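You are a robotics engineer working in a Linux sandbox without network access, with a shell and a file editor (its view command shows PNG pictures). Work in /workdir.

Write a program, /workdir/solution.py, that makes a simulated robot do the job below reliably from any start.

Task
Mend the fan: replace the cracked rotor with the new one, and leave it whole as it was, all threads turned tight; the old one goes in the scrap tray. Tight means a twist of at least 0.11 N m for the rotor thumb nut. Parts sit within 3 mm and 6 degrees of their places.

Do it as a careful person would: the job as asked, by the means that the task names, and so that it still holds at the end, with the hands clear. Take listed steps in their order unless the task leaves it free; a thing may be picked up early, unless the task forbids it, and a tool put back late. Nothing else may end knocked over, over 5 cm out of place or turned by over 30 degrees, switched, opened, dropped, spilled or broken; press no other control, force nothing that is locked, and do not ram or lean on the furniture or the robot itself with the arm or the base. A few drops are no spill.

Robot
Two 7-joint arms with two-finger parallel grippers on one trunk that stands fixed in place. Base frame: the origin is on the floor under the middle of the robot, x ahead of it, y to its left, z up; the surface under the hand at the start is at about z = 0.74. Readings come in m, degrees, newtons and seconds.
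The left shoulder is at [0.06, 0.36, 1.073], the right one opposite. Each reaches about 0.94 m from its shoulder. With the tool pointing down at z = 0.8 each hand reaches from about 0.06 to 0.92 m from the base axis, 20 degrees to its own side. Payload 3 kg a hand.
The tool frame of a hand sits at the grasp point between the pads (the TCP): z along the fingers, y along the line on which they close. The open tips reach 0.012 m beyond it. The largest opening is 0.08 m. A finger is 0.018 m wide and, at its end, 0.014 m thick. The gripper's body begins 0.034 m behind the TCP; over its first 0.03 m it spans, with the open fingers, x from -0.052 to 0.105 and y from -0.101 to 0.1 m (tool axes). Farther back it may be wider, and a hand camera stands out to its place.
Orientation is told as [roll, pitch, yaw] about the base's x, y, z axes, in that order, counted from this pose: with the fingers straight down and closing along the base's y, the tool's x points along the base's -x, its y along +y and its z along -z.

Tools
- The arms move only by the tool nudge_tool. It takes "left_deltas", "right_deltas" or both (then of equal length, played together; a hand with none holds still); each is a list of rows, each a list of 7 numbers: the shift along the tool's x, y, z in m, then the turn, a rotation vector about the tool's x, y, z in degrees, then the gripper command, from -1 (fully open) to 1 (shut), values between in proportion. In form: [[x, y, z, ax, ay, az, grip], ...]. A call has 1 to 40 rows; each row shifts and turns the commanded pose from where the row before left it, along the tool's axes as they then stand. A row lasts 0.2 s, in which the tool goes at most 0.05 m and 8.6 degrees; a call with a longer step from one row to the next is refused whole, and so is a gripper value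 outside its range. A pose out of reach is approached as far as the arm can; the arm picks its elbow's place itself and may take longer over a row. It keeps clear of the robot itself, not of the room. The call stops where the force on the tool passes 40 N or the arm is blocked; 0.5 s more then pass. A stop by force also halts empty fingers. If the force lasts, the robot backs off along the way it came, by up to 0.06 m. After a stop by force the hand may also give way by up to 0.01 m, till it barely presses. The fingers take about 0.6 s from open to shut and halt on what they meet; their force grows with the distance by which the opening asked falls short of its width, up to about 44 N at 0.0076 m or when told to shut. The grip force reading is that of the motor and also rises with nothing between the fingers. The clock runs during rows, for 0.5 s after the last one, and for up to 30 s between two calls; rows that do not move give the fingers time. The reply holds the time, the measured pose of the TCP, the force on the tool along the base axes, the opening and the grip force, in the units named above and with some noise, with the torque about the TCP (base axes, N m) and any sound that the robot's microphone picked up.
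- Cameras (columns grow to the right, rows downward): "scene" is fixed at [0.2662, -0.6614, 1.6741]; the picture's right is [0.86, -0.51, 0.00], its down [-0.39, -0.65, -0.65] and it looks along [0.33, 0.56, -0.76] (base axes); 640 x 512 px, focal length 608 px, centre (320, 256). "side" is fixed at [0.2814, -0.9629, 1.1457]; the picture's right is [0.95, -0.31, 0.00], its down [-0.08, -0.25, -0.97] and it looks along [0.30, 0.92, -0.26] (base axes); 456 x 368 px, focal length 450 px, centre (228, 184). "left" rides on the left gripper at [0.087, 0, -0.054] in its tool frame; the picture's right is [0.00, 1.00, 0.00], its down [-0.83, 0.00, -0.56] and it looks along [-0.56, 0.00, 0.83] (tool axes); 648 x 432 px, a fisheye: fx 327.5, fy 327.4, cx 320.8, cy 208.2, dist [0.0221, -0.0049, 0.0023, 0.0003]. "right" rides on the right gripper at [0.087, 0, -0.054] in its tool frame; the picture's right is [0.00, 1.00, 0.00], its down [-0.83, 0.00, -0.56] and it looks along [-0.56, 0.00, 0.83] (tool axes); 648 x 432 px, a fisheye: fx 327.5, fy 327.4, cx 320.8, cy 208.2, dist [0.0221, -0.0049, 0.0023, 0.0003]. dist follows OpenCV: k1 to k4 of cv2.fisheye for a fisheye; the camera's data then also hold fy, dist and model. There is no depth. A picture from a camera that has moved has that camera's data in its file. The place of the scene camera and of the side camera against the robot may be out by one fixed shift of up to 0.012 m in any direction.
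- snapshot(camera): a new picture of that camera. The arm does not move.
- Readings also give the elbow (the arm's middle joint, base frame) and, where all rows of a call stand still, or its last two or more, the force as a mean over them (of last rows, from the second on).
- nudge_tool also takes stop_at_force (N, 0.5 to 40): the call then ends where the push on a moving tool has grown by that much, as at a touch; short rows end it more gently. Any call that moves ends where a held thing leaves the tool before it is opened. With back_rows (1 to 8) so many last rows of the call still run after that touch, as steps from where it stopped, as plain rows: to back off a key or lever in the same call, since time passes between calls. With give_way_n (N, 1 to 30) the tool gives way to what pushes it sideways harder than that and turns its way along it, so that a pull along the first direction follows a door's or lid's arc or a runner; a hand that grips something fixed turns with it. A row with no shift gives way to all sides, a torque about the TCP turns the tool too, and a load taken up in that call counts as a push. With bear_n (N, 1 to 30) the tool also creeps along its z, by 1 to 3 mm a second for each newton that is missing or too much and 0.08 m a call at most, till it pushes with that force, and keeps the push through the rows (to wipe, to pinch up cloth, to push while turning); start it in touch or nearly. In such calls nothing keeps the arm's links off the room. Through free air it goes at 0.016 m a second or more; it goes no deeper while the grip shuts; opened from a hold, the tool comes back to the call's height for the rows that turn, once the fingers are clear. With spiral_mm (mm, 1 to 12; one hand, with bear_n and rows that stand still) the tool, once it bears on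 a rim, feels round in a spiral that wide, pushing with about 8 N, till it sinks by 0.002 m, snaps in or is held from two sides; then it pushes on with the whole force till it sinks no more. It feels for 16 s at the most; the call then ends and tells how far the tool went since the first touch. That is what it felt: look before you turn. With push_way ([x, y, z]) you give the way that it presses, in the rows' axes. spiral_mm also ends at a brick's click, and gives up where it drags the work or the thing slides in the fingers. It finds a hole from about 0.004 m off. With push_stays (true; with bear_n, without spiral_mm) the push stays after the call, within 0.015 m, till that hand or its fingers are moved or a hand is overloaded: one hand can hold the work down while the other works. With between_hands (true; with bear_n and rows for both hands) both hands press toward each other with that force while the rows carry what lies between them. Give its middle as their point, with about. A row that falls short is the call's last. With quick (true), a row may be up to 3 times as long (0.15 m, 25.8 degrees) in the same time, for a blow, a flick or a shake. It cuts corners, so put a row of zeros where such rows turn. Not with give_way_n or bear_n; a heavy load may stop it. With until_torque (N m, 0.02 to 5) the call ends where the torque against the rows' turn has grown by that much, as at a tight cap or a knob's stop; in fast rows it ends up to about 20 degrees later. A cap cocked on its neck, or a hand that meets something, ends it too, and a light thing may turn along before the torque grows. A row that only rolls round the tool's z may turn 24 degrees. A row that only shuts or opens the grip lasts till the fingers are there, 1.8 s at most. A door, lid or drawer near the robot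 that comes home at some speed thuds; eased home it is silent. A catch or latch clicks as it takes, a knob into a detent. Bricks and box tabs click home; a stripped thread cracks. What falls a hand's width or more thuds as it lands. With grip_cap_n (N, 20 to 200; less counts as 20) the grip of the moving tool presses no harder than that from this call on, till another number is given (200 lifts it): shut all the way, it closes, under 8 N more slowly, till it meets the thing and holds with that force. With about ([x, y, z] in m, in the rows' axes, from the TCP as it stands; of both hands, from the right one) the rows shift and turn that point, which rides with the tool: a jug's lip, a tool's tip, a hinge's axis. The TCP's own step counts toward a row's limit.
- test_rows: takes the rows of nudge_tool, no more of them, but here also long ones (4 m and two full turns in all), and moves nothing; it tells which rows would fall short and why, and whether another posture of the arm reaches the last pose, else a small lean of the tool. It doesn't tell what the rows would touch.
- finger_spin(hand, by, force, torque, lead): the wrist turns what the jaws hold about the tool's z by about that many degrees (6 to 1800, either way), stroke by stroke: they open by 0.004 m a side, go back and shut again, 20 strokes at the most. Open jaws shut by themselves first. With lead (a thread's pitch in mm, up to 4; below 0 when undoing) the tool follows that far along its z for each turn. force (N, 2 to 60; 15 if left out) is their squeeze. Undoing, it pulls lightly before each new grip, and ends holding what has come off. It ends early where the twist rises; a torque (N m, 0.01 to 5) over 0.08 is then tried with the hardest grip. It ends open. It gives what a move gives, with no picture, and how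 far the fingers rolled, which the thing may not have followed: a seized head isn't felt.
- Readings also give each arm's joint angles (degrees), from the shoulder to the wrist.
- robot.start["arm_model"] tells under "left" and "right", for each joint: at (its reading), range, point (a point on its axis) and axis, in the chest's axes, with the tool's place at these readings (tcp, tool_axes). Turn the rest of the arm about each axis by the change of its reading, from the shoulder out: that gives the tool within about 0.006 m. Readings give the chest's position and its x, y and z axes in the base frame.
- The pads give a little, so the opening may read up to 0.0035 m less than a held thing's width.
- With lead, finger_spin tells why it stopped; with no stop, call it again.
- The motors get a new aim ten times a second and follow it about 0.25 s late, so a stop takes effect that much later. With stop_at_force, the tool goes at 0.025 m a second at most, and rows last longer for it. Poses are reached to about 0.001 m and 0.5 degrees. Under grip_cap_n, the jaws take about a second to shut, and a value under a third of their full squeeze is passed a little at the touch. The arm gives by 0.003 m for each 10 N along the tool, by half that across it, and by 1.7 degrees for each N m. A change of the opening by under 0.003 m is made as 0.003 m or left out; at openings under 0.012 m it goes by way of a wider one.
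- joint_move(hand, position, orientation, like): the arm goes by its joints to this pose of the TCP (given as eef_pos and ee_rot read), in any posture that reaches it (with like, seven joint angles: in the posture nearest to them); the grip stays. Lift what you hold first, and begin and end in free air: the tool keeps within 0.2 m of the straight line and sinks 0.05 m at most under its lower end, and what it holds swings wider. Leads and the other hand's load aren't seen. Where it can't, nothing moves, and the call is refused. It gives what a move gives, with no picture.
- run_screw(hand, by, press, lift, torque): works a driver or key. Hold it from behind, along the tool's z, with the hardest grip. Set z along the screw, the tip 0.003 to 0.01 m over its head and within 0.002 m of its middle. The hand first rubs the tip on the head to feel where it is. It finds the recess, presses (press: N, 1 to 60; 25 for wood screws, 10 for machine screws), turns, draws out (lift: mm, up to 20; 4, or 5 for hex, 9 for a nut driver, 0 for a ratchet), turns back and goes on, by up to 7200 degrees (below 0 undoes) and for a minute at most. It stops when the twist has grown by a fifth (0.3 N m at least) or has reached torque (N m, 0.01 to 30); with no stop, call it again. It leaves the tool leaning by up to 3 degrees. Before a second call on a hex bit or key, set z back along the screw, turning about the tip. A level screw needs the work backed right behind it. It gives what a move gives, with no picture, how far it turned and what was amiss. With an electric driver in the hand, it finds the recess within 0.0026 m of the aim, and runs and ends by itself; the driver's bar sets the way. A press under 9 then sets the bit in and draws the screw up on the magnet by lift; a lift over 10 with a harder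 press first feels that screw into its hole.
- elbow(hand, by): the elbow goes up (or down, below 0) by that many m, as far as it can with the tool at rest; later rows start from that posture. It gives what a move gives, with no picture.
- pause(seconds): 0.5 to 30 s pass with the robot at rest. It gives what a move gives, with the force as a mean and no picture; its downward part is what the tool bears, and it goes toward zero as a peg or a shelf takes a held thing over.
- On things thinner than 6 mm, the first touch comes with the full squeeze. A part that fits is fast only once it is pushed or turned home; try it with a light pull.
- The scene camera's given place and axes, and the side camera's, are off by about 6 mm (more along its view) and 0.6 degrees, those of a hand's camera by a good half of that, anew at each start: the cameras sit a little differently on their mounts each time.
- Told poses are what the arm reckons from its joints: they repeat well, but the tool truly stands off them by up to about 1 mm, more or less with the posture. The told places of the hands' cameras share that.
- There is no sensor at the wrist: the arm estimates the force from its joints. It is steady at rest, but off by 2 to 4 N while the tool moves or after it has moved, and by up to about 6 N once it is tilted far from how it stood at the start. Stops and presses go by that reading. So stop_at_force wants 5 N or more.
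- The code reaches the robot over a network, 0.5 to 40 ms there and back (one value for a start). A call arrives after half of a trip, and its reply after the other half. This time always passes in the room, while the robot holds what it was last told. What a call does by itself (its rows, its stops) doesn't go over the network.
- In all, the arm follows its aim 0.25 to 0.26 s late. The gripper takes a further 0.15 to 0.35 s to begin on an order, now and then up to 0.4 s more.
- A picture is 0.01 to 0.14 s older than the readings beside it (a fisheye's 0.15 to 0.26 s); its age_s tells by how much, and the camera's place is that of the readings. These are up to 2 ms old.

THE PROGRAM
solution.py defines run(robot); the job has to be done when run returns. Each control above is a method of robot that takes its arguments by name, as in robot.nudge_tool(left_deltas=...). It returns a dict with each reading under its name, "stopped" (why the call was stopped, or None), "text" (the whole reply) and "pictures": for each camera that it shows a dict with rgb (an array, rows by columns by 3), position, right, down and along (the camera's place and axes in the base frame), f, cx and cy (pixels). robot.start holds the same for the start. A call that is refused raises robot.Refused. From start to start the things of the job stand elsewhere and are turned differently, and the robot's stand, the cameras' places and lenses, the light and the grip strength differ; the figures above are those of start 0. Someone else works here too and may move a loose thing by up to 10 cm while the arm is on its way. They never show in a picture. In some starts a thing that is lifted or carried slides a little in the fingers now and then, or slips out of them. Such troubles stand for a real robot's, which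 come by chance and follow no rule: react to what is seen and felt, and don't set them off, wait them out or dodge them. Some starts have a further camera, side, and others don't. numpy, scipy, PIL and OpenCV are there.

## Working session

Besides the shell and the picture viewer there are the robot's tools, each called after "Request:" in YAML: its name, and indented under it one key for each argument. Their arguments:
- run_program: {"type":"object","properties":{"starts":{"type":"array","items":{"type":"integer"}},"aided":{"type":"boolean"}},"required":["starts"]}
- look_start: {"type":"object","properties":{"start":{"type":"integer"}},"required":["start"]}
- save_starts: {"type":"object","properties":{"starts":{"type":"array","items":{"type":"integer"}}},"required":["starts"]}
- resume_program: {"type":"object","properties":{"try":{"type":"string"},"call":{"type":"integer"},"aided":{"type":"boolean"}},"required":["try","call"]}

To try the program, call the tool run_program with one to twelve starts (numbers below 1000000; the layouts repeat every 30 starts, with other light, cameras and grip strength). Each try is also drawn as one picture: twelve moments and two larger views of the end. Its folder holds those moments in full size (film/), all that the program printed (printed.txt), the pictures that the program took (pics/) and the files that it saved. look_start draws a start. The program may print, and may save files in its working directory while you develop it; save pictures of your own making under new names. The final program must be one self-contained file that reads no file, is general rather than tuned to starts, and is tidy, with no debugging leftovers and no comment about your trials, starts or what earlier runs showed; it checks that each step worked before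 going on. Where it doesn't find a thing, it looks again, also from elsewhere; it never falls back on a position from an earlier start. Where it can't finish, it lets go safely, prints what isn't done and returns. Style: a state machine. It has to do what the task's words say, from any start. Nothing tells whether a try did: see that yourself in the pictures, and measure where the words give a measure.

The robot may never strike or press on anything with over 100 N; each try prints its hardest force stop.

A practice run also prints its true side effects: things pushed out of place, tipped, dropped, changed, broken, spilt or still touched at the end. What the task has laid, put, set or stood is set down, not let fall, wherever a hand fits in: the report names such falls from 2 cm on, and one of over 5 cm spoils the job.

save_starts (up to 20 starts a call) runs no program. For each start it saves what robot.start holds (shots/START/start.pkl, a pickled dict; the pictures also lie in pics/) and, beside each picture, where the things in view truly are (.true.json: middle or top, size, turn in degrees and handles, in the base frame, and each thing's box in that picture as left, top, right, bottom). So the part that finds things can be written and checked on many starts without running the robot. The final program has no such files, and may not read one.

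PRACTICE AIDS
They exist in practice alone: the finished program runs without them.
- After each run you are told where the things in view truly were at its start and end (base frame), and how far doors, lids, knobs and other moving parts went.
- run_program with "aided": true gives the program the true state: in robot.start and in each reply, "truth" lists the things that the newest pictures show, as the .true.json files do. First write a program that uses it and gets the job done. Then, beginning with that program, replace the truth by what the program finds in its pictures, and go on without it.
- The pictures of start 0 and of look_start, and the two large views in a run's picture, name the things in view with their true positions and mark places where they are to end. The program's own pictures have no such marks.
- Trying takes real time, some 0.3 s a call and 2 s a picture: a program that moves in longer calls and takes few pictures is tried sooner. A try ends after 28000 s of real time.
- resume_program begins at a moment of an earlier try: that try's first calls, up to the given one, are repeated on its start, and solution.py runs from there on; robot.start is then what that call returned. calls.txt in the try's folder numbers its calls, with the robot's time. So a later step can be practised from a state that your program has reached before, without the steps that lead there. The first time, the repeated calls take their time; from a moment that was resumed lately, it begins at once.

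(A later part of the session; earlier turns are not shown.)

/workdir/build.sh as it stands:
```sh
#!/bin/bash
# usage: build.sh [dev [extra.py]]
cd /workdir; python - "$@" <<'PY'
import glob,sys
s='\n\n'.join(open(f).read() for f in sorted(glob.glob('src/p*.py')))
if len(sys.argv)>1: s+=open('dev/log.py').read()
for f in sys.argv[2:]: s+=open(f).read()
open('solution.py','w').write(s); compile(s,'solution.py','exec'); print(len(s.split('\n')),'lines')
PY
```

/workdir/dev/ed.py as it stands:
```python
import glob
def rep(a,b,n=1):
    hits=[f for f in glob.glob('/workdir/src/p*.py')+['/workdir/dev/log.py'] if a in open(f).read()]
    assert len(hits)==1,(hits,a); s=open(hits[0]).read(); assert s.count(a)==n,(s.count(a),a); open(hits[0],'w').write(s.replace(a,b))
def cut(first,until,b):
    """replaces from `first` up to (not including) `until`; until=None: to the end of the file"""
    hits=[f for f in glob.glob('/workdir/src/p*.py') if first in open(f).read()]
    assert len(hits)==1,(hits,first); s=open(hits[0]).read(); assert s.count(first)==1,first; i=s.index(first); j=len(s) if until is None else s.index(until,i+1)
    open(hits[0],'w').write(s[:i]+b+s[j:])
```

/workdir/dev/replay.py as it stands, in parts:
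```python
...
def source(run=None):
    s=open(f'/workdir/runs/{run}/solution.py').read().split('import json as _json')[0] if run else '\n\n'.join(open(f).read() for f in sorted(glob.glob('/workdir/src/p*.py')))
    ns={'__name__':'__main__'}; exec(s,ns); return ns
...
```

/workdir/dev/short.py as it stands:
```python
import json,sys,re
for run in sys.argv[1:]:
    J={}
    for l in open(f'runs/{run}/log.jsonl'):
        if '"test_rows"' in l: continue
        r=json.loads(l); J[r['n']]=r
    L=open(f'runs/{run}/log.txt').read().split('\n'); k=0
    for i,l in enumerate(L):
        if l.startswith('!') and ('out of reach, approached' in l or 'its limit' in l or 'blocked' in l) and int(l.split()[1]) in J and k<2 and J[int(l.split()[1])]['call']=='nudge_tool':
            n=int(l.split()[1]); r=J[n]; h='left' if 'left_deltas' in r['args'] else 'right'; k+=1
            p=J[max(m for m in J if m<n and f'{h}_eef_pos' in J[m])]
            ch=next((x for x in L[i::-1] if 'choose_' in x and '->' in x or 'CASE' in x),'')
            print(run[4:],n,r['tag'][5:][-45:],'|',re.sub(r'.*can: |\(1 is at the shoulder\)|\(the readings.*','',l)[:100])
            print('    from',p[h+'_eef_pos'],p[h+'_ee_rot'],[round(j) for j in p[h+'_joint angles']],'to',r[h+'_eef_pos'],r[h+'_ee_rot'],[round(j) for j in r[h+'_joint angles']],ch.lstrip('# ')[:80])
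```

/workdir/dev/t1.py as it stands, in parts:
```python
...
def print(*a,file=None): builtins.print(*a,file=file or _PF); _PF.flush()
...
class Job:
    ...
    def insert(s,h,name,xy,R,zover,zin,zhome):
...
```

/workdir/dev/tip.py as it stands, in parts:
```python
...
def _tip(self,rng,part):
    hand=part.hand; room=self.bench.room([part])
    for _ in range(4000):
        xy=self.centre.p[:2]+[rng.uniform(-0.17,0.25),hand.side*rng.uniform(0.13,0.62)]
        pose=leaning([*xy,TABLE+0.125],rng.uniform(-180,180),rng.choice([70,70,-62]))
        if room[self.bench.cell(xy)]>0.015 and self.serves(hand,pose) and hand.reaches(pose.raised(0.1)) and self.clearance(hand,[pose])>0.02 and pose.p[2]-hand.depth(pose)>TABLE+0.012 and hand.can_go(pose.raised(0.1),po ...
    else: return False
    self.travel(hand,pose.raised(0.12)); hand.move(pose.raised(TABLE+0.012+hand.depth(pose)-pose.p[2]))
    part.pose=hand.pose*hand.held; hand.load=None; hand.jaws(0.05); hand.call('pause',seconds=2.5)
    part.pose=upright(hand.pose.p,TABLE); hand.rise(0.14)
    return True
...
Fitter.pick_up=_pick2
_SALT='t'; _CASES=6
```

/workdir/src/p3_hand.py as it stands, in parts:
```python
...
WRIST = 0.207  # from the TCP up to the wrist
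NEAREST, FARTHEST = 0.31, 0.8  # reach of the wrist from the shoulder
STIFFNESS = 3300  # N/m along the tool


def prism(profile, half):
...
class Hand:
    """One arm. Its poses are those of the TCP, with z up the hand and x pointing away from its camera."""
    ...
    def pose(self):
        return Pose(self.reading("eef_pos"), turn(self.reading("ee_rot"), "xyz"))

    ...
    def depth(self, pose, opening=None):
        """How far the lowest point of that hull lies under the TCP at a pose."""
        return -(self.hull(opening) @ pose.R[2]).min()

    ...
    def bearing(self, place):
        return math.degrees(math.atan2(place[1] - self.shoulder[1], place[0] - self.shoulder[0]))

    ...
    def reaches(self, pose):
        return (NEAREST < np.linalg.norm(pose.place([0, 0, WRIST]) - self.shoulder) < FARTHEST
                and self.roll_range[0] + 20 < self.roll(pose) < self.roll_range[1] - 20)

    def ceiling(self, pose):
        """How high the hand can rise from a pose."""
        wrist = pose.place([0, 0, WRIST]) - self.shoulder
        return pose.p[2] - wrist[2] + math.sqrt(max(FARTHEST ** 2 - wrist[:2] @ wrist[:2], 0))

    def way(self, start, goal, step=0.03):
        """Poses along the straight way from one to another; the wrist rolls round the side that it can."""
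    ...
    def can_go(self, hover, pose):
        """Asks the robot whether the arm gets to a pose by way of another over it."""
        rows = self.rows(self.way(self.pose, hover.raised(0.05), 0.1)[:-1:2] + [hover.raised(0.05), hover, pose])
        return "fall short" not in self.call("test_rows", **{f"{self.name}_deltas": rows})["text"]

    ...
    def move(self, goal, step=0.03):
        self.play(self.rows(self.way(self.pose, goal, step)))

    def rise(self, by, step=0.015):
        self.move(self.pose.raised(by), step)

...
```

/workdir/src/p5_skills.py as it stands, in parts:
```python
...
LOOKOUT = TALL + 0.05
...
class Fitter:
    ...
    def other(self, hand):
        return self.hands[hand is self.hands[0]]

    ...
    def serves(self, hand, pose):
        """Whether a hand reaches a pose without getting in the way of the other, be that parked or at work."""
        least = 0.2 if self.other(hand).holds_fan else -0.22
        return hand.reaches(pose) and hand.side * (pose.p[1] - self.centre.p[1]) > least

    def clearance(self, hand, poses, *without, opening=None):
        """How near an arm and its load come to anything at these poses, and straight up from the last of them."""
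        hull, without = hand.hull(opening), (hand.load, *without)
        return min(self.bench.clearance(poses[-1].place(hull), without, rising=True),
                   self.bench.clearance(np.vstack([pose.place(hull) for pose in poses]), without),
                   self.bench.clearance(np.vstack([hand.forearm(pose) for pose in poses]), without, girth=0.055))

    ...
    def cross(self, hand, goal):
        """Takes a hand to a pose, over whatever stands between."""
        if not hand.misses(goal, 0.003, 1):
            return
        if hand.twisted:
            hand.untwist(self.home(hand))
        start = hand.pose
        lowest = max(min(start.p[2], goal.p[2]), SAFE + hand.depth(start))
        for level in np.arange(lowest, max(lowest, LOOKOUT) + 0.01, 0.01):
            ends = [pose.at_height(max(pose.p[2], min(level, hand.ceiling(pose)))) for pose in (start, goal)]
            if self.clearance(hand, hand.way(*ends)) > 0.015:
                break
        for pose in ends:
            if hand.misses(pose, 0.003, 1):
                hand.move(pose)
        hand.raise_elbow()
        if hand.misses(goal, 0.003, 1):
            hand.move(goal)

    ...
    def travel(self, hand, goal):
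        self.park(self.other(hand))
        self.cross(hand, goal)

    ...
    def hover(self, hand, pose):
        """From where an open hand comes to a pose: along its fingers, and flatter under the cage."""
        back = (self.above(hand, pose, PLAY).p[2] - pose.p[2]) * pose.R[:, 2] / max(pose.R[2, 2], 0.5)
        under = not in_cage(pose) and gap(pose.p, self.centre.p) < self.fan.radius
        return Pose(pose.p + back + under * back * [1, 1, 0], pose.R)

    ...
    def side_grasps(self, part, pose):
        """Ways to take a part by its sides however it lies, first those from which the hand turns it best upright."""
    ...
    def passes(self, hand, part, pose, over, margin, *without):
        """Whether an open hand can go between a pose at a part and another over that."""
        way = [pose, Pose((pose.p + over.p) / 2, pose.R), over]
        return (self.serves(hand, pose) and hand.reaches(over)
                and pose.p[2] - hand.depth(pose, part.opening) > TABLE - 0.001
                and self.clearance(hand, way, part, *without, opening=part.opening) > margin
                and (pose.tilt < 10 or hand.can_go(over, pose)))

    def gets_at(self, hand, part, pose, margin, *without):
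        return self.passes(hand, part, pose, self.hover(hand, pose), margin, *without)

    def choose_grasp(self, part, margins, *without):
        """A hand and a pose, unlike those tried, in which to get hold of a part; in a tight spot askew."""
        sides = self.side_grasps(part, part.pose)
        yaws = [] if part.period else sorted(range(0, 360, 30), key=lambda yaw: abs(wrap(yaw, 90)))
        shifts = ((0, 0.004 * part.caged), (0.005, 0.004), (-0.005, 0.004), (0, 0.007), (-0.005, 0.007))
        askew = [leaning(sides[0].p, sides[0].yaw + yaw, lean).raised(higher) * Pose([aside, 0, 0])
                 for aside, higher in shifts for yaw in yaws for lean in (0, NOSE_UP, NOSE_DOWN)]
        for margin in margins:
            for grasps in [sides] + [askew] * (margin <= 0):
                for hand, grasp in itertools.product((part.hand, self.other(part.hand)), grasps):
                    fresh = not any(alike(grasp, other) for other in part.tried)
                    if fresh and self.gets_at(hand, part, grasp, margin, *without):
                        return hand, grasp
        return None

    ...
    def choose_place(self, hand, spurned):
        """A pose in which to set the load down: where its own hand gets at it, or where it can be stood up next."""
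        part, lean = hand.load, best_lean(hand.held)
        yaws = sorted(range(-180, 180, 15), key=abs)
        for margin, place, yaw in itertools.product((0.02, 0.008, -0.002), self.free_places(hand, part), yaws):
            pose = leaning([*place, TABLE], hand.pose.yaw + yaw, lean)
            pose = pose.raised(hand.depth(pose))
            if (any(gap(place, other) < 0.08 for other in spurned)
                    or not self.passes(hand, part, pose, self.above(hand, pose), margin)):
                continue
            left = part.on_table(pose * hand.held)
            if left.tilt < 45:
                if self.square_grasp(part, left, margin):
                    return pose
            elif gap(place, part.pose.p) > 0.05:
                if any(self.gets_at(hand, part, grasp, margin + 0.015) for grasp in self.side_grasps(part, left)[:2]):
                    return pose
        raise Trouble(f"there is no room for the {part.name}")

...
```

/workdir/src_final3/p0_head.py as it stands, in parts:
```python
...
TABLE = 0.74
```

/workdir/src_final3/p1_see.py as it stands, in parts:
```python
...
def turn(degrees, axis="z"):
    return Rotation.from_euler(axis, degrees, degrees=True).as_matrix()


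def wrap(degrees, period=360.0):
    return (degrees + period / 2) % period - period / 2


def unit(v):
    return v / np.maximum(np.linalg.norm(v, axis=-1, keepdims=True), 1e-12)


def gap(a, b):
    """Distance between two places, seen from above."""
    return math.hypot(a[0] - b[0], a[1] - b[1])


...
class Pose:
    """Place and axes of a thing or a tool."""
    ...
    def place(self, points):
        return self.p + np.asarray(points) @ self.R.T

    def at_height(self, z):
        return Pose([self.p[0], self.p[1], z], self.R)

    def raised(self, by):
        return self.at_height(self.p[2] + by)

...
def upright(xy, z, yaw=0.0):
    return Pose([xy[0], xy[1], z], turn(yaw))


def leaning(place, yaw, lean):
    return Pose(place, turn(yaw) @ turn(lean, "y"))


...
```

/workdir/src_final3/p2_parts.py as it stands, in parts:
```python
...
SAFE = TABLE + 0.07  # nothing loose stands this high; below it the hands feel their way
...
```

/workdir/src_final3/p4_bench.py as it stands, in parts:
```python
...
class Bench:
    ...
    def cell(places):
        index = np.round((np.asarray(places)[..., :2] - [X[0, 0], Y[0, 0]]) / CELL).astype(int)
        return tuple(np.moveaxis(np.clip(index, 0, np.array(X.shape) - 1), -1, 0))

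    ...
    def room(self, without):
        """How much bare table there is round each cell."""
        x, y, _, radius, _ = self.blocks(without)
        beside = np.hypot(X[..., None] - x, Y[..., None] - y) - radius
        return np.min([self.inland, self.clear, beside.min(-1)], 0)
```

```bash
cd /workdir && python - <<'PY'
import json
last=None
for l in open('runs/048_start28/log.jsonl'):
    if '"test_rows"' in l: continue
    r=json.loads(l)
    for t in r.get('truth') or []:
        if t['name']=='tfan scrap' and (last is None or abs(t['top'][0]-last[0])+abs(t['top'][1]-last[1])>0.005): last=t['top']; print(r['n'],r['tag'][-40:],last)
PY
grep -E "CASE|choose_.* ->|pick_up ->|examine ->|TROUBLE" runs/048_start28/log.txt | sed -n '/CASE 0/,/CASE 2/p' | cut -c1-140 | head -44
```

```text
0 snap  [0.734, -0.315, 0.744]
230 snap  [0.73, -0.313, 0.744]
231 snap  [0.725, -0.31, 0.744]
267 snap recover/make_ready/put_aside [0.528, -0.499, 0.815]
369 snap recover/make_ready/put_aside [0.558, -0.602, 0.816]
# CASE 0 right clip
#   examine -> True (0.7907 -0.4086 0.7485 y-89.0 t90.0) err -1.1 1.4 10.5 truetilt 90 sup 0.78 pic52
#   examine -> True (0.7900 -0.4287 0.7485 y-92.6 t90.0) err -1.6 1.3 10.5 truetilt 90 sup 0.62 pic55
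#  choose_grasp right clip -> [right (0.7906 -0.4157 0.7555 y-2.6 t0.0)]   pic55
#  pick_up -> True  sup 0.82 pic58
#   choose_place -> (0.6400 -0.5600 0.7570 y29.7 t0.0)   pic58
#   examine -> True (0.6440 -0.5687 0.7485 y-58.6 t90.0) err -1.2 1.8 10.5 truetilt 90 sup 0.64 pic62
#  choose_grasp right clip -> [right (0.6373 -0.5576 0.7555 y-58.6 t32.0)]   pic62
#  pick_up -> False  sup 0.07 pic63
#   examine -> True (0.6436 -0.5690 0.7485 y-60.8 t90.0) err -1.3 1.8 10.5 truetilt 90 sup 0.68 pic66
#  choose_grasp right clip -> [right (0.6372 -0.5576 0.7555 y119.2 t45.0)]   pic66
#  pick_up -> False  sup 0.57 pic67
#   examine -> True (0.6465 -0.5724 0.7485 y-59.5 t90.0) err -1.6 1.2 10.5 truetilt 90 sup 0.71 pic70
#  choose_grasp right clip -> [right (0.6399 -0.5612 0.7555 y120.5 t0.0)]   pic70
#  pick_up -> False  sup 0.67 pic71
#   examine -> True (0.6462 -0.5724 0.7485 y-59.3 t90.0) err -1.9 1.2 10.5 truetilt 90 sup 0.71 pic74
#  choose_grasp right clip -> [right (0.6396 -0.5613 0.7555 y-59.3 t0.0)]   pic74
#  pick_up -> False  sup 0.42 pic75
#   examine -> True (0.6460 -0.5726 0.7485 y-61.9 t90.0) err -1.7 1.3 10.5 truetilt 90 sup 0.69 pic78
#  choose_grasp right clip -> [right (0.6399 -0.5611 0.7555 y28.1 t0.0)]   pic78
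#  pick_up -> True  sup 0.82 pic81
#   choose_place -> (0.6200 -0.4900 0.7570 y120.0 t0.0)   pic81
#   examine -> True (0.6222 -0.4860 0.7400 y30.4 t0.0) err 1.2 3.0 2.0 truetilt 90 sup 0.52 pic85
#   examine -> True (0.6268 -0.4827 0.7485 y34.4 t90.0) err -2.4 0.6 10.5 truetilt 90 sup 0.51 pic88
#  choose_grasp right clip -> [right (0.6161 -0.4901 0.7555 y34.4 t32.0)]   pic88
#  pick_up -> False  sup 0.00 pic89
#   examine -> False (0.6268 -0.4827 0.7485 y34.4 t90.0) err -2.4 0.6 10.5 truetilt 90 sup 0.46 pic92
#   examine -> False (0.6268 -0.4827 0.7485 y34.4 t90.0) err -2.4 0.6 10.5 truetilt 90 sup 0.47 pic95
#   examine -> False (0.6268 -0.4827 0.7485 y34.4 t90.0) err -2.4 0.6 10.5 truetilt 90 sup 0.22 pic98
#   examine -> True (0.6274 -0.4839 0.7485 y29.0 t90.0) err -2.3 0.3 10.5 truetilt 90 sup 0.52 pic102
#  choose_grasp right clip -> [right (0.6160 -0.4902 0.7555 y29.0 t0.0)]   pic102
#  pick_up -> False  sup 0.37 pic103
#   examine -> False (0.6270 -0.4836 0.7485 y27.4 t90.0) err -2.8 0.8 10.5 truetilt 90 sup 0.46 pic106
#   examine -> True (0.6232 -0.4866 0.7400 y27.4 t0.0) err 2.2 2.4 2.0 truetilt 90 sup 0.49 pic109
# pick_up -> False  sup 0.33 pic110
#   examine -> True (0.6232 -0.4864 0.7400 y27.4 t0.0) err 2.2 2.6 2.0 truetilt 90 sup 0.48 pic113
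# pick_up -> False  sup 0.35 pic114
#   examine -> True (0.6238 -0.4862 0.7400 y27.4 t0.0) err 1.8 1.8 2.0 truetilt 90 sup 0.47 pic117
# pick_up -> False  sup 0.37 pic118
#   examine -> True (0.6242 -0.4861 0.7400 y27.2 t0.0) err 2.2 1.9 2.0 truetilt 90 sup 0.48 pic121
# pick_up -> False  sup 0.32 pic122
#fetch TROUBLE the right clip can't be picked up 
# CASE 1 right clip
#   examine -> True (0.6239 -0.4865 0.7400 y27.2 t0.0) err 1.9 1.5 2.0 truetilt 90 sup 0.48 pic125
```

```bash
cd /workdir/dev && cat > q2.py <<'PY'
from replay import *
ns=source(); globals().update({k:v for k,v in ns.items() if not k.startswith('__')})
def pred(pose,sh):
    w=pose.place([0,0,WRIST])-sh; out=unit(w*[1,1,0]); r=math.hypot(*w[:2])-0.06; h=w[2]+0.03; d=math.hypot(r,h)
    slope=math.atan2(-h,r)+math.acos(np.clip((0.393**2+d*d-0.327**2)/(2*0.393*d),-1,1))+0.21
    n=math.sin(slope)*out+[0,0,math.cos(slope)]
    return math.degrees(math.asin(pose.R[:,2]@n)),math.degrees(math.asin(pose.R[:,2]@np.cross([0,0,1],out)))
rows=[]
for f in glob.glob('../runs/04[2348]_*/log.jsonl')+glob.glob('../runs/047_start93/log.jsonl'):
    seen=set()
    for l in open(f):
        if '"nudge_tool"' not in l: continue
        r=json.loads(l)
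        for h,s in (('left',1),('right',-1)):
            if h+'_deltas' in r['args']:
                P=Pose(r[h+'_eef_pos'],turn(r[h+'_ee_rot'],'xyz')); key=(h,*np.round(P.p*50),round(P.yaw/20),round(P.tilt/10))
                if key in seen: continue
                seen.add(key); rows.append((P.tilt,*pred(P,np.array([0.06,0.36*s,1.073])),*r[h+'_joint angles']))
R=np.array(rows); up=R[:,0]<3; ok=up&(np.abs(R[:,7])<10)
print('upright: j6-pred',np.percentile(R[ok,8]-R[ok,1],[5,50,95]).round(1),'pred min',R[up,1].min().round(1),np.percentile(R[up,1],[1,5]).round(1))
L=R[(R[:,0]>17)&(R[:,0]<50)]
for lo,hi in ((-90,-20),(-20,-10),(-10,0),(0,10),(10,20),(20,30),(30,45),(45,90)):
    m=(L[:,1]>=lo)&(L[:,1]<hi); 
    if m.any(): print(lo,hi,m.sum(),'|j5| 50/90/max',np.percentile(np.abs(L[m,7]),[50,90,100]).round(),'j6 min/10/50',np.percentile(L[m,8],[0,10,50]).round(),'|j3| 90/max',np.percentile(np.abs(L[m,5]),[90,100]).round())
PY
python q2.py
```

```text
upright: j6-pred [-6.9 -5.8 -4.4] pred min 4.8 [15.6 24.9]
-90 -20 32 |j5| 50/90/max [135. 164. 164.] j6 min/10/50 [-32.  10.  29.] |j3| 90/max [ 65. 131.]
-20 -10 50 |j5| 50/90/max [114. 145. 160.] j6 min/10/50 [-33. -28.   7.] |j3| 90/max [125. 137.]
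-10 0 40 |j5| 50/90/max [100. 139. 143.] j6 min/10/50 [-32. -17.  -7.] |j3| 90/max [105. 126.]
0 10 27 |j5| 50/90/max [ 59. 130. 151.] j6 min/10/50 [-20.  -9.   2.] |j3| 90/max [135. 137.]
10 20 22 |j5| 50/90/max [ 70. 119. 165.] j6 min/10/50 [-33. -14.  21.] |j3| 90/max [125. 163.]
20 30 35 |j5| 50/90/max [ 43. 122. 164.] j6 min/10/50 [-33. -13.  33.] |j3| 90/max [ 97. 110.]
30 45 77 |j5| 50/90/max [ 43.  68. 165.] j6 min/10/50 [-33.  32.  50.] |j3| 90/max [113. 141.]
45 90 110 |j5| 50/90/max [19. 43. 54.] j6 min/10/50 [46. 59. 75.] |j3| 90/max [ 37. 134.]
```

```bash
cd /workdir/dev && cat > q3.py <<'PY'
import numpy as np,math
A=[];b=[]
for r in np.arange(0.2,0.8,0.02):
    for h in np.arange(-0.18,0.1,0.02):
        if 0.31<math.hypot(r,h)<0.78:
            rr,hh=r-0.06,h+0.03; d=math.hypot(rr,hh)
            s=math.atan2(-hh,rr)+math.acos(np.clip((0.393**2+d*d-0.327**2)/(2*0.393*d),-1,1))+0.31
            A.append([1,r,h]); b.append(math.degrees(s))
A=np.array(A); b=np.array(b); c=np.linalg.lstsq(A,b,rcond=None)[0]; print(c,np.percentile(A@c-b,[0,5,50,95,100]))
PY
python q3.py
```

```text
[ 105.2988503   -96.80936113 -129.13549334] [-7.2100249  -4.87213118 -1.44485264  9.51454258 18.68764951]
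```

```bash
cd /workdir && python - <<'PY'
import sys; sys.path.insert(0,'/workdir/dev')
from ed import *
rep('''    def ceiling(self, pose):''','''    def at_ease(self, pose):
        """Whether the wrist takes a pose with its usual bend; where it doesn't, the forearm has to roll over."""
        wrist = pose.place([0, 0, WRIST])
        slope = 105 - 97 * gap(wrist, self.shoulder) - 129 * (wrist - self.shoulder)[2]  # of the forearm, roughly
        along, _, across = leaning(wrist, self.bearing(wrist), slope).R.T @ pose.R
        roll = self.roll(pose) - wrap(self.roll(pose) + self.side * math.degrees(math.atan2(along[1], along[0])))
        return pose.tilt < STRAIGHT or across[2] > 0.4 and self.roll_range[0] + 10 < roll < self.roll_range[1] - 10

    def straightened(self, pose):
        """The upright pose by way of which the hand takes or leaves a leaning one, if it reaches that."""
        straight = upright(pose.p, pose.p[2], pose.yaw)
        return straight if pose.tilt > STRAIGHT and self.reaches(straight) else pose

    def ceiling(self, pose):''')
rep('''STIFFNESS = 3300  # N/m along the tool
''','''STIFFNESS = 3300  # N/m along the tool
STRAIGHT = 16  # the lean up to which a hand goes about as it is
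''')
rep('''        rows = self.rows(self.way(self.pose, hover.raised(0.05), 0.1)[:-1:2] + [hover.raised(0.05), hover, pose])
''','''        start, goal = self.straightened(self.pose), self.straightened(hover).raised(0.05)
        rows = self.rows([self.pose, *self.way(start, goal, 0.1)[:-1:2], goal, hover, pose])
''')
rep('''        start = hand.pose
        lowest = max(min(start.p[2], goal.p[2]), SAFE + hand.depth(start))
        for level in np.arange(lowest, max(lowest, LOOKOUT) + 0.01, 0.01):
            ends = [pose.at_height(max(pose.p[2], min(level, hand.ceiling(pose)))) for pose in (start, goal)]
            if self.clearance(hand, hand.way(*ends)) > 0.015:
                break
        for pose in ends:
''','''        stops = [hand.pose, hand.straightened(hand.pose), hand.straightened(goal), goal]
        lowest = max(min(hand.pose.p[2], goal.p[2]), SAFE + hand.depth(hand.pose))
        for level in np.arange(lowest, max(lowest, LOOKOUT) + 0.01, 0.01):
            route = [pose.at_height(max(pose.p[2], min(level, hand.ceiling(pose)))) for pose in stops]
            if self.clearance(hand, [pose for leg in itertools.pairwise(route) for pose in hand.way(*leg)]) > 0.015:
                break
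        for pose in route:
''')
rep('''and (pose.tilt < 10 or hand.can_go(over, pose)))''','''and (hand.at_ease(pose) or hand.can_go(over, pose)))''')
rep('''                for hand, grasp in itertools.product((part.hand, self.other(part.hand)), grasps):
''','''                choices = itertools.product((part.hand, self.other(part.hand)), grasps)
                for hand, grasp in sorted(choices, key=lambda choice: not Hand.at_ease(*choice)):
''')
rep('''            if (any(gap(place, other) < 0.08 for other in spurned)
''','''            if (any(gap(place, other) < 0.08 for other in spurned) or not hand.at_ease(pose)
''')
rep('''                if any(self.gets_at(hand, part, grasp, margin + 0.015) for grasp in self.side_grasps(part, left)[:2]):
''','''                grasps = filter(hand.at_ease, self.side_grasps(part, left)[:2])
                if any(self.gets_at(hand, part, grasp, margin + 0.015) for grasp in grasps):
''')
PY
cd dev; cat > q2.py <<'PY'
from replay import *
ns=source(); globals().update({k:v for k,v in ns.items() if not k.startswith('__')})
H={}
for h,s in (('left',1),('right',-1)):
    H[h]=Hand.__new__(Hand); H[h].side=s; H[h].shoulder=np.array([0.06,0.36*s,1.073]); H[h].roll_range=[-209,119]
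rows=[]
for f in glob.glob('../runs/04[2348]_*/log.jsonl')+glob.glob('../runs/047_start93/log.jsonl'):
    seen=set()
    for l in open(f):
        if '"nudge_tool"' not in l: continue
        r=json.loads(l)
        for h,self in H.items():
            if h+'_deltas' in r['args']:
                pose=Pose(r[h+'_eef_pos'],turn(r[h+'_ee_rot'],'xyz')); key=(h,*np.round(pose.p*50),round(pose.yaw/20),round(pose.tilt/10))
                if key in seen or not 17<pose.tilt<50 or not self.at_ease(pose): continue
                seen.add(key); wrist=pose.place([0,0,WRIST]); slope=105-97*gap(wrist,self.shoulder)-129*(wrist-self.shoulder)[2]
                along,_,across=leaning(wrist,self.bearing(wrist),slope).R.T@pose.R
                roll=self.roll(pose)-wrap(self.roll(pose)+self.side*math.degrees(math.atan2(along[1],along[0])))
                j=r[h+'_joint angles']; rows.append((wrap(j[6]-roll),wrap(j[6]-self.roll(pose)),j[4],j[5]))
R=np.array(rows); print(len(R),np.percentile(R,[2,10,50,90,98],axis=0).round())
PY
python q2.py
```

```text
173 [[-23. -52. -46.  36.]
 [ -8. -44. -21.  46.]
 [  3. -18.  21.  64.]
 [ 18.  15.  47. 104.]
 [ 24.  49.  59. 113.]]
```

```bash
cd /workdir && python - <<'PY'
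import sys; sys.path.insert(0,'/workdir/dev')
from ed import *
rep('''        roll = self.roll(pose) - wrap(self.roll(pose) + self.side * math.degrees(math.atan2(along[1], along[0])))
''','''        roll = self.roll(pose)
        roll += wrap(-self.side * math.degrees(math.atan2(along[1], along[0])) - roll)
''')
rep('''        lowest = max(min(hand.pose.p[2], goal.p[2]), SAFE + hand.depth(hand.pose))
''','''        lowest = max(min(hand.pose.p[2], goal.p[2]), SAFE + max(map(hand.depth, stops)))
''')
s=open('dev/tip.py').read()
a=s.index("        pose=leaning([*xy"); b=s.index("    part.pose=hand.pose*hand.held; hand.load=None")
s=s[:a]+'''        pose=leaning([*xy,TABLE+0.085],rng.uniform(-180,180),rng.choice([58,58,-40]))
        if room[self.bench.cell(xy)]>0.015 and self.serves(hand,pose) and hand.reaches(pose.raised(0.06)) and hand.at_ease(pose) and self.clearance(hand,[pose])>0.02 and pose.p[2]-hand.depth(pose)>TABLE+0.03: break
    else: return False
    self.travel(hand,pose.raised(0.06)); hand.move(pose)
'''+s[b:].replace('hand.rise(0.14)','hand.rise(0.06)').replace("_CASES=6","_CASES=8")
open('dev/tip.py','w').write(s)
PY
./build.sh dev dev/tip.py
```

```text
1879 lines
```

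Request:
run_program:
  starts: [3,19,28,10,15,12]
  aided: true

```text
start 3: the program ran to its end; ended at 2714 s after 1520 calls; force stops 2, the hardest at 40 N; side effects: none; picture: runs/049_start3/film.png
truly, at the start (base frame, m): new rotor middle [0.532, 0.313, 0.757], turned 136.0 degrees; fan guard middle [0.51, 0.05, 0.912], turned -90.0 degrees; rotor thumb nut middle [0.51, 0.05, 0.904], turned -90.0 degrees; guard clip middle [0.51, 0.168, 0.897], turned -90.0 degrees; guard clip middle [0.51, -0.068, 0.897], turned -90.0 degrees; cracked rotor middle [0.51, 0.043, 0.877], turned -90.0 degrees; tfan scrap top [0.414, -0.215, 0.744], turned -98.0 degrees; table fan middle [0.51, 0.05, 0.823], turned -90.0 degrees; scrap tray middle [0.414, -0.215, 0.751], turned -98.0 degrees
truly, at the end (base frame, m): new rotor middle [0.531, 0.313, 0.757], turned 136.0 degrees; fan guard middle [0.659, 0.539, 0.769], turned -88.0 degrees; rotor thumb nut middle [0.429, 0.558, 0.75], turned -157.0 degrees; guard clip middle [0.696, 0.251, 0.75], turned -60.0 degrees; guard clip middle [0.629, -0.315, 0.75], turned 77.0 degrees; cracked rotor middle [0.511, 0.043, 0.877], turned -90.0 degrees; tfan scrap top [0.412, -0.214, 0.744], turned -98.0 degrees; scrap tray middle [0.412, -0.214, 0.751], turned -98.0 degrees; leaflet middle [0.858, -0.296, 0.873], turned -89.0 degrees
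setup trouble the left hand has lost its hold
t(-0.03,0.42,t180):3 | l(0.22,0.12,t90):2 | r(-0.08,-0.48,t90):2 | t(-0.07,0.30,t90):4 !the left hand has lost its hold | r(-0.06,-0.39,t90):6 | l(-0.04,0.43,t90):7 !the left hand fell short !the left hand has lost its hold | t(0.12,0.34,t180):5 !the left hand has lost its hold | r(-0.05,-0.57,t90):2
The fan is mended.
calls 1520 pics 348 t 2714.1 cpu 563

start 19: the program ran to its end; ended at 1694 s after 967 calls; force stops 0; side effects: none; picture: runs/049_start19/film.png
truly, at the start (base frame, m): new rotor middle [0.39, 0.264, 0.757], turned 90.0 degrees; fan guard middle [0.46, 0.0, 0.912], turned -90.0 degrees; rotor thumb nut middle [0.46, 0.0, 0.904], turned -90.0 degrees; guard clip middle [0.46, 0.118, 0.897], turned -90.0 degrees; guard clip middle [0.46, -0.118, 0.897], turned -90.0 degrees; cracked rotor middle [0.46, -0.006, 0.877], turned -90.0 degrees; tfan scrap top [0.442, -0.312, 0.744], turned -106.0 degrees; table fan middle [0.46, 0.0, 0.823], turned -90.0 degrees; leaflet middle [0.773, -0.267, 0.873], turned -81.0 degrees; scrap tray middle [0.442, -0.312, 0.751], turned -106.0 degrees
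truly, at the end (base frame, m): new rotor middle [0.39, 0.264, 0.757], turned 90.0 degrees; fan guard middle [0.649, 0.44, 0.769], turned -90.0 degrees; rotor thumb nut middle [0.526, 0.22, 0.75], turned 4.0 degrees; guard clip middle [0.242, 0.356, 0.749], turned -137.0 degrees; guard clip middle [0.61, -0.47, 0.75], turned -134.0 degrees; cracked rotor middle [0.461, -0.007, 0.877], turned -90.0 degrees; tfan scrap top [0.442, -0.312, 0.744], turned -106.0 degrees; scrap tray middle [0.442, -0.312, 0.751], turned -106.0 degrees; leaflet middle [0.773, -0.267, 0.873], turned -81.0 degrees
setup trouble the left hand fell short
FAIL 4 left clip [] ['the left clip is not to be seen', 'the left clip is not to be seen', 'the left clip is not to be seen', 'the left clip is not to be seen'] 0
l(0.20,0.19,t90):3 | t(0.08,0.14,t90):1 | l:0 | t(0.18,0.05,t90):1
The fan is mended.
calls 967 pics 234 t 1694.2 cpu 204

start 28: the program ran to its end; ended at 640 s after 316 calls; force stops 0; side effects: none; picture: runs/049_start28/film.png
truly, at the start (base frame, m): new rotor middle [0.733, 0.352, 0.757], turned 145.0 degrees; fan guard middle [0.76, 0.0, 0.912], turned -90.0 degrees; rotor thumb nut middle [0.76, 0.0, 0.904], turned -90.0 degrees; guard clip middle [0.76, 0.118, 0.897], turned -90.0 degrees; guard clip middle [0.76, -0.118, 0.897], turned -90.0 degrees; cracked rotor middle [0.76, -0.006, 0.877], turned -90.0 degrees; tfan scrap top [0.734, -0.315, 0.744], turned -92.0 degrees; table fan middle [0.76, 0.0, 0.823], turned -90.0 degrees
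truly, at the end (base frame, m): new rotor middle [0.733, 0.352, 0.757], turned 145.0 degrees; fan guard middle [0.66, 0.55, 0.769], turned -90.0 degrees; rotor thumb nut middle [0.661, 0.26, 0.75], turned -29.0 degrees; guard clip middle [0.621, 0.221, 0.75], turned -91.0 degrees; guard clip middle [0.673, -0.563, 0.749], turned 88.0 degrees; cracked rotor middle [0.76, -0.006, 0.877], turned -90.0 degrees; tfan scrap top [0.734, -0.315, 0.744], turned -92.0 degrees; scrap tray middle [0.734, -0.315, 0.751], turned -92.0 degrees
FAIL 0 right clip ['(-0.06,-0.53,t90)'] ['the right hand fell short', 'the right hand fell short', 'the right hand fell short', 'the right hand fell short'] 2

Trouble trying to take the hands away: the right hand fell short.
Trouble trying to take the hands away: the right hand fell short.
The fan is mended.
calls 316 pics 65 t 640.4 cpu 49

start 10: the program ran to its end; ended at 996 s after 431 calls; force stops 0; side effects: none; picture: runs/049_start10/film.png
truly, at the start (base frame, m): new rotor middle [0.687, 0.239, 0.757], turned 107.0 degrees; fan guard middle [0.46, 0.05, 0.912], turned -90.0 degrees; rotor thumb nut middle [0.46, 0.05, 0.904], turned -90.0 degrees; guard clip middle [0.46, 0.168, 0.897], turned -90.0 degrees; guard clip middle [0.46, -0.068, 0.897], turned -90.0 degrees; cracked rotor middle [0.46, 0.044, 0.877], turned -90.0 degrees; tfan scrap top [0.483, -0.287, 0.744], turned -111.0 degrees; leaflet middle [0.779, -0.185, 0.873], turned -99.0 degrees; scrap tray middle [0.483, -0.287, 0.751], turned -111.0 degrees; table fan middle [0.46, 0.05, 0.823], turned -90.0 degrees
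truly, at the end (base frame, m): new rotor middle [0.687, 0.239, 0.757], turned 107.0 degrees; fan guard middle [0.47, 0.489, 0.769], turned -90.0 degrees; rotor thumb nut middle [0.55, 0.309, 0.75], turned -34.0 degrees; guard clip middle [0.69, 0.4, 0.75], turned -90.0 degrees; guard clip middle [0.31, -0.265, 0.749], turned -25.0 degrees; cracked rotor middle [0.461, 0.043, 0.877], turned -90.0 degrees; tfan scrap top [0.49, -0.279, 0.744], turned -113.0 degrees; scrap tray middle [0.49, -0.279, 0.751], turned -113.0 degrees
FAIL 1 right clip ['(-0.16,-0.33,t90)'] ['there is no room for the right clip', 'there is no room for the right clip', 'there is no room for the right clip', 'there is no room for the right clip'] 1
r(-0.12,-0.40,t90):3 !the right hand fell short
Trouble trying to take the hands away: there is no room for the right clip.
The fan is mended.
calls 431 pics 91 t 995.8 cpu 702

start 15: the program ran to its end; ended at 2004 s after 1138 calls; force stops 0; side effects: tfan clip0 is still touched; picture: runs/049_start15/film.png
truly, at the start (base frame, m): new rotor middle [0.585, 0.27, 0.757], turned 105.0 degrees; fan guard middle [0.51, -0.1, 0.912], turned -90.0 degrees; rotor thumb nut middle [0.51, -0.1, 0.904], turned -90.0 degrees; guard clip middle [0.51, 0.018, 0.897], turned -90.0 degrees; guard clip middle [0.51, -0.218, 0.897], turned -90.0 degrees; cracked rotor middle [0.51, -0.106, 0.877], turned -90.0 degrees; tfan scrap top [0.554, -0.357, 0.744], turned -83.0 degrees; scrap tray middle [0.554, -0.357, 0.751], turned -83.0 degrees; table fan middle [0.51, -0.1, 0.823], turned -90.0 degrees; leaflet middle [0.801, -0.337, 0.873], turned -95.0 degrees
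truly, at the end (base frame, m): new rotor middle [0.585, 0.271, 0.757], turned 105.0 degrees; fan guard middle [0.64, 0.083, 0.769], turned -165.0 degrees; rotor thumb nut middle [0.479, 0.429, 0.75], turned -135.0 degrees; guard clip middle [0.679, 0.429, 0.756], turned 89.0 degrees; guard clip middle [0.589, -0.564, 0.75], turned -114.0 degrees; cracked rotor middle [0.511, -0.107, 0.877], turned -90.0 degrees; tfan scrap top [0.554, -0.357, 0.744], turned -83.0 degrees; scrap tray middle [0.554, -0.357, 0.751], turned -83.0 degrees; leaflet middle [0.801, -0.337, 0.873], turned -95.0 degrees
FAIL 6 left clip ['(-0.17,0.28,t90)'] ['the left hand fell short', 'the left hand fell short', 'the left hand fell short', 'the left hand fell short'] 2
l(0.03,0.28,t90):5 | t(-0.15,0.25,t180):2 | t(0.16,0.49,t180):3 | t(0.15,0.43,t180):2 | t(-0.04,0.12,t180):2 | r(-0.22,-0.28,t90):1
Trouble trying to take the hands away: the left hand fell short.
Trouble trying to take the hands away: the left hand fell short.
The fan is mended.
calls 1138 pics 246 t 2004.2 cpu 321

start 12: the program ran to its end; ended at 1607 s after 884 calls; force stops 0; side effects: tfan nut on the floor; picture: runs/049_start12/film.png
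truly, at the start (base frame, m): new rotor middle [0.549, 0.297, 0.757], turned 127.0 degrees; fan guard middle [0.51, 0.0, 0.912], turned -90.0 degrees; rotor thumb nut middle [0.51, 0.0, 0.904], turned -90.0 degrees; guard clip middle [0.51, 0.118, 0.897], turned -90.0 degrees; guard clip middle [0.51, -0.118, 0.897], turned -90.0 degrees; cracked rotor middle [0.51, -0.006, 0.877], turned -90.0 degrees; tfan scrap top [0.422, -0.33, 0.744], turned -53.0 degrees; leaflet middle [0.775, -0.33, 0.873], turned -87.0 degrees; scrap tray middle [0.422, -0.33, 0.751], turned -53.0 degrees; table fan middle [0.51, 0.0, 0.823], turned -90.0 degrees
truly, at the end (base frame, m): 
FAIL 2 thumb nut [] ['the thumb nut is not to be seen', 'the thumb nut is not to be seen', 'the thumb nut is not to be seen', 'the thumb nut is not to be seen'] 0
l(0.05,0.12,t90):2 | t(-0.12,0.40,t180):2
The fan is mended.
calls 884 pics 226 t 1606.8 cpu 222
```

```bash
cd /workdir; python dev/short.py 049_start3 049_start28 049_start10 049_start15 | cut -c1-235; grep -E "CASE|choose_.* ->|pick_up ->|TROUBLE|regard" runs/049_start10/log.txt | sed -n '/CASE 1/,$p' | cut -c1-150 | head -6
```

```text
start3 631 recover/make_ready/put_aside/set_down/lower | ! 631 stopped in row 19 (left hand): the force on the tool passed its limit at 40 N 
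    from [0.3799, 0.5802, 0.8276] [0.0, -0.2, -88.0] [-30, 6, -4, 158, 2, 17, -124] to [0.3804, 0.5799, 0.7573] [-0.1, -0.3, -88.0] [-32, 20, -1, 155, 6, 5, -127] choose_place -> (0.3800 0.5800 0.7583 y-88.1 t0.0)   pic143
start3 809 recover/make_ready/pick_up/grasp/straddle | ! 809 stopped in row 14 (right hand): the force on the tool passed its limit at 40 N 
    from [0.4603, -0.3368, 0.823] [0.0, 0.2, 9.4] [22, 8, -17, 155, 8, 17, -12] to [0.46, -0.3372, 0.7743] [0.0, -0.4, 7.9] [16, 18, -8, 154, 18, 8, -18] choose_grasp right clip -> [right (0.4602 -0.3366 0.7555 y9.3 t0.0)]   pic185
start28 303 recover/make_ready/put_aside | row 1 (row 1: joint 4 at its end ; short by 0.001 m and 3.0 degrees)
    from [0.6673, -0.5619, 0.8309] [-0.1, 45.1, -2.5] [-10, 79, -18, 26, 6, 119, -18] to [0.6703, -0.5623, 0.8302] [0.2, 40.9, -2.1] [-14, 90, -14, 6, 3, 125, -16] choose_place -> (0.6700 -0.5300 0.7562 y147.6 t32.0)   pic65
start28 305 recover/put_aside | row 1 (row 1: joint 4 at its end ; short by 0.001 m and 7.0 degrees)
    from [0.6703, -0.5623, 0.8304] [0.2, 40.9, -2.1] [-14, 89, -14, 6, 3, 125, -16] to [0.6715, -0.5627, 0.8305] [0.2, 40.9, -2.1] [-14, 89, -14, 7, 3, 124, -16] choose_place -> (0.6700 -0.5300 0.7562 y147.8 t32.0)   pic65
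start10 269 recover/make_ready/locate/examine | row 5 (row 5: the arm would meet the robot's body; short by 0.005 m and 5.0 degrees)
    from [0.2982, -0.4346, 0.9356] [-0.4, 57.7, 73.0] [0, -20, 16, 168, -44, 73, -30] to [0.3062, -0.4468, 0.9509] [0.1, 40.6, 87.0] [48, -53, -46, 174, -70, 89, -36] CASE 0 right clip
start15 1106 recover/make_ready/put_aside/set_down/lower | row 13 (row 13: the arm is stretched; short by 0.005 m and 0.0 degrees)
    from [0.6897, 0.4296, 0.8266] [0.1, 44.9, 13.7] [-5, 74, -7, 36, 10, 116, 4] to [0.6872, 0.4297, 0.7788] [0.1, 45.0, 13.7] [-8, 81, 0, 28, 5, 115, 6] choose_place -> (0.6900 0.4300 0.7571 y13.5 t45.0)   pic241
start15 1114 recover/put_aside/set_down/lower | row 12 (row 12: the arm is stretched; short by 0.005 m and 0.0 degrees)
    from [0.6904, 0.4296, 0.8249] [0.2, 44.9, 13.5] [-9, 74, 4, 34, 1, 116, 7] to [0.6868, 0.4292, 0.783] [0.2, 45.1, 14.0] [-9, 85, 5, 22, 0, 118, 7] choose_place -> (0.6900 0.4300 0.7566 y13.6 t45.0)   pic242
# CASE 1 right clip
#  choose_grasp right clip -> [right (0.2984 -0.2909 0.7555 y61.2 t20.0)]   pic88
#  pick_up -> True  sup 0.82 pic91
#   choose_place TROUBLE there is no room for the right clip 
#  put_aside TROUBLE there is no room for the right clip 
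# make_ready TROUBLE there is no room for the right clip 
```

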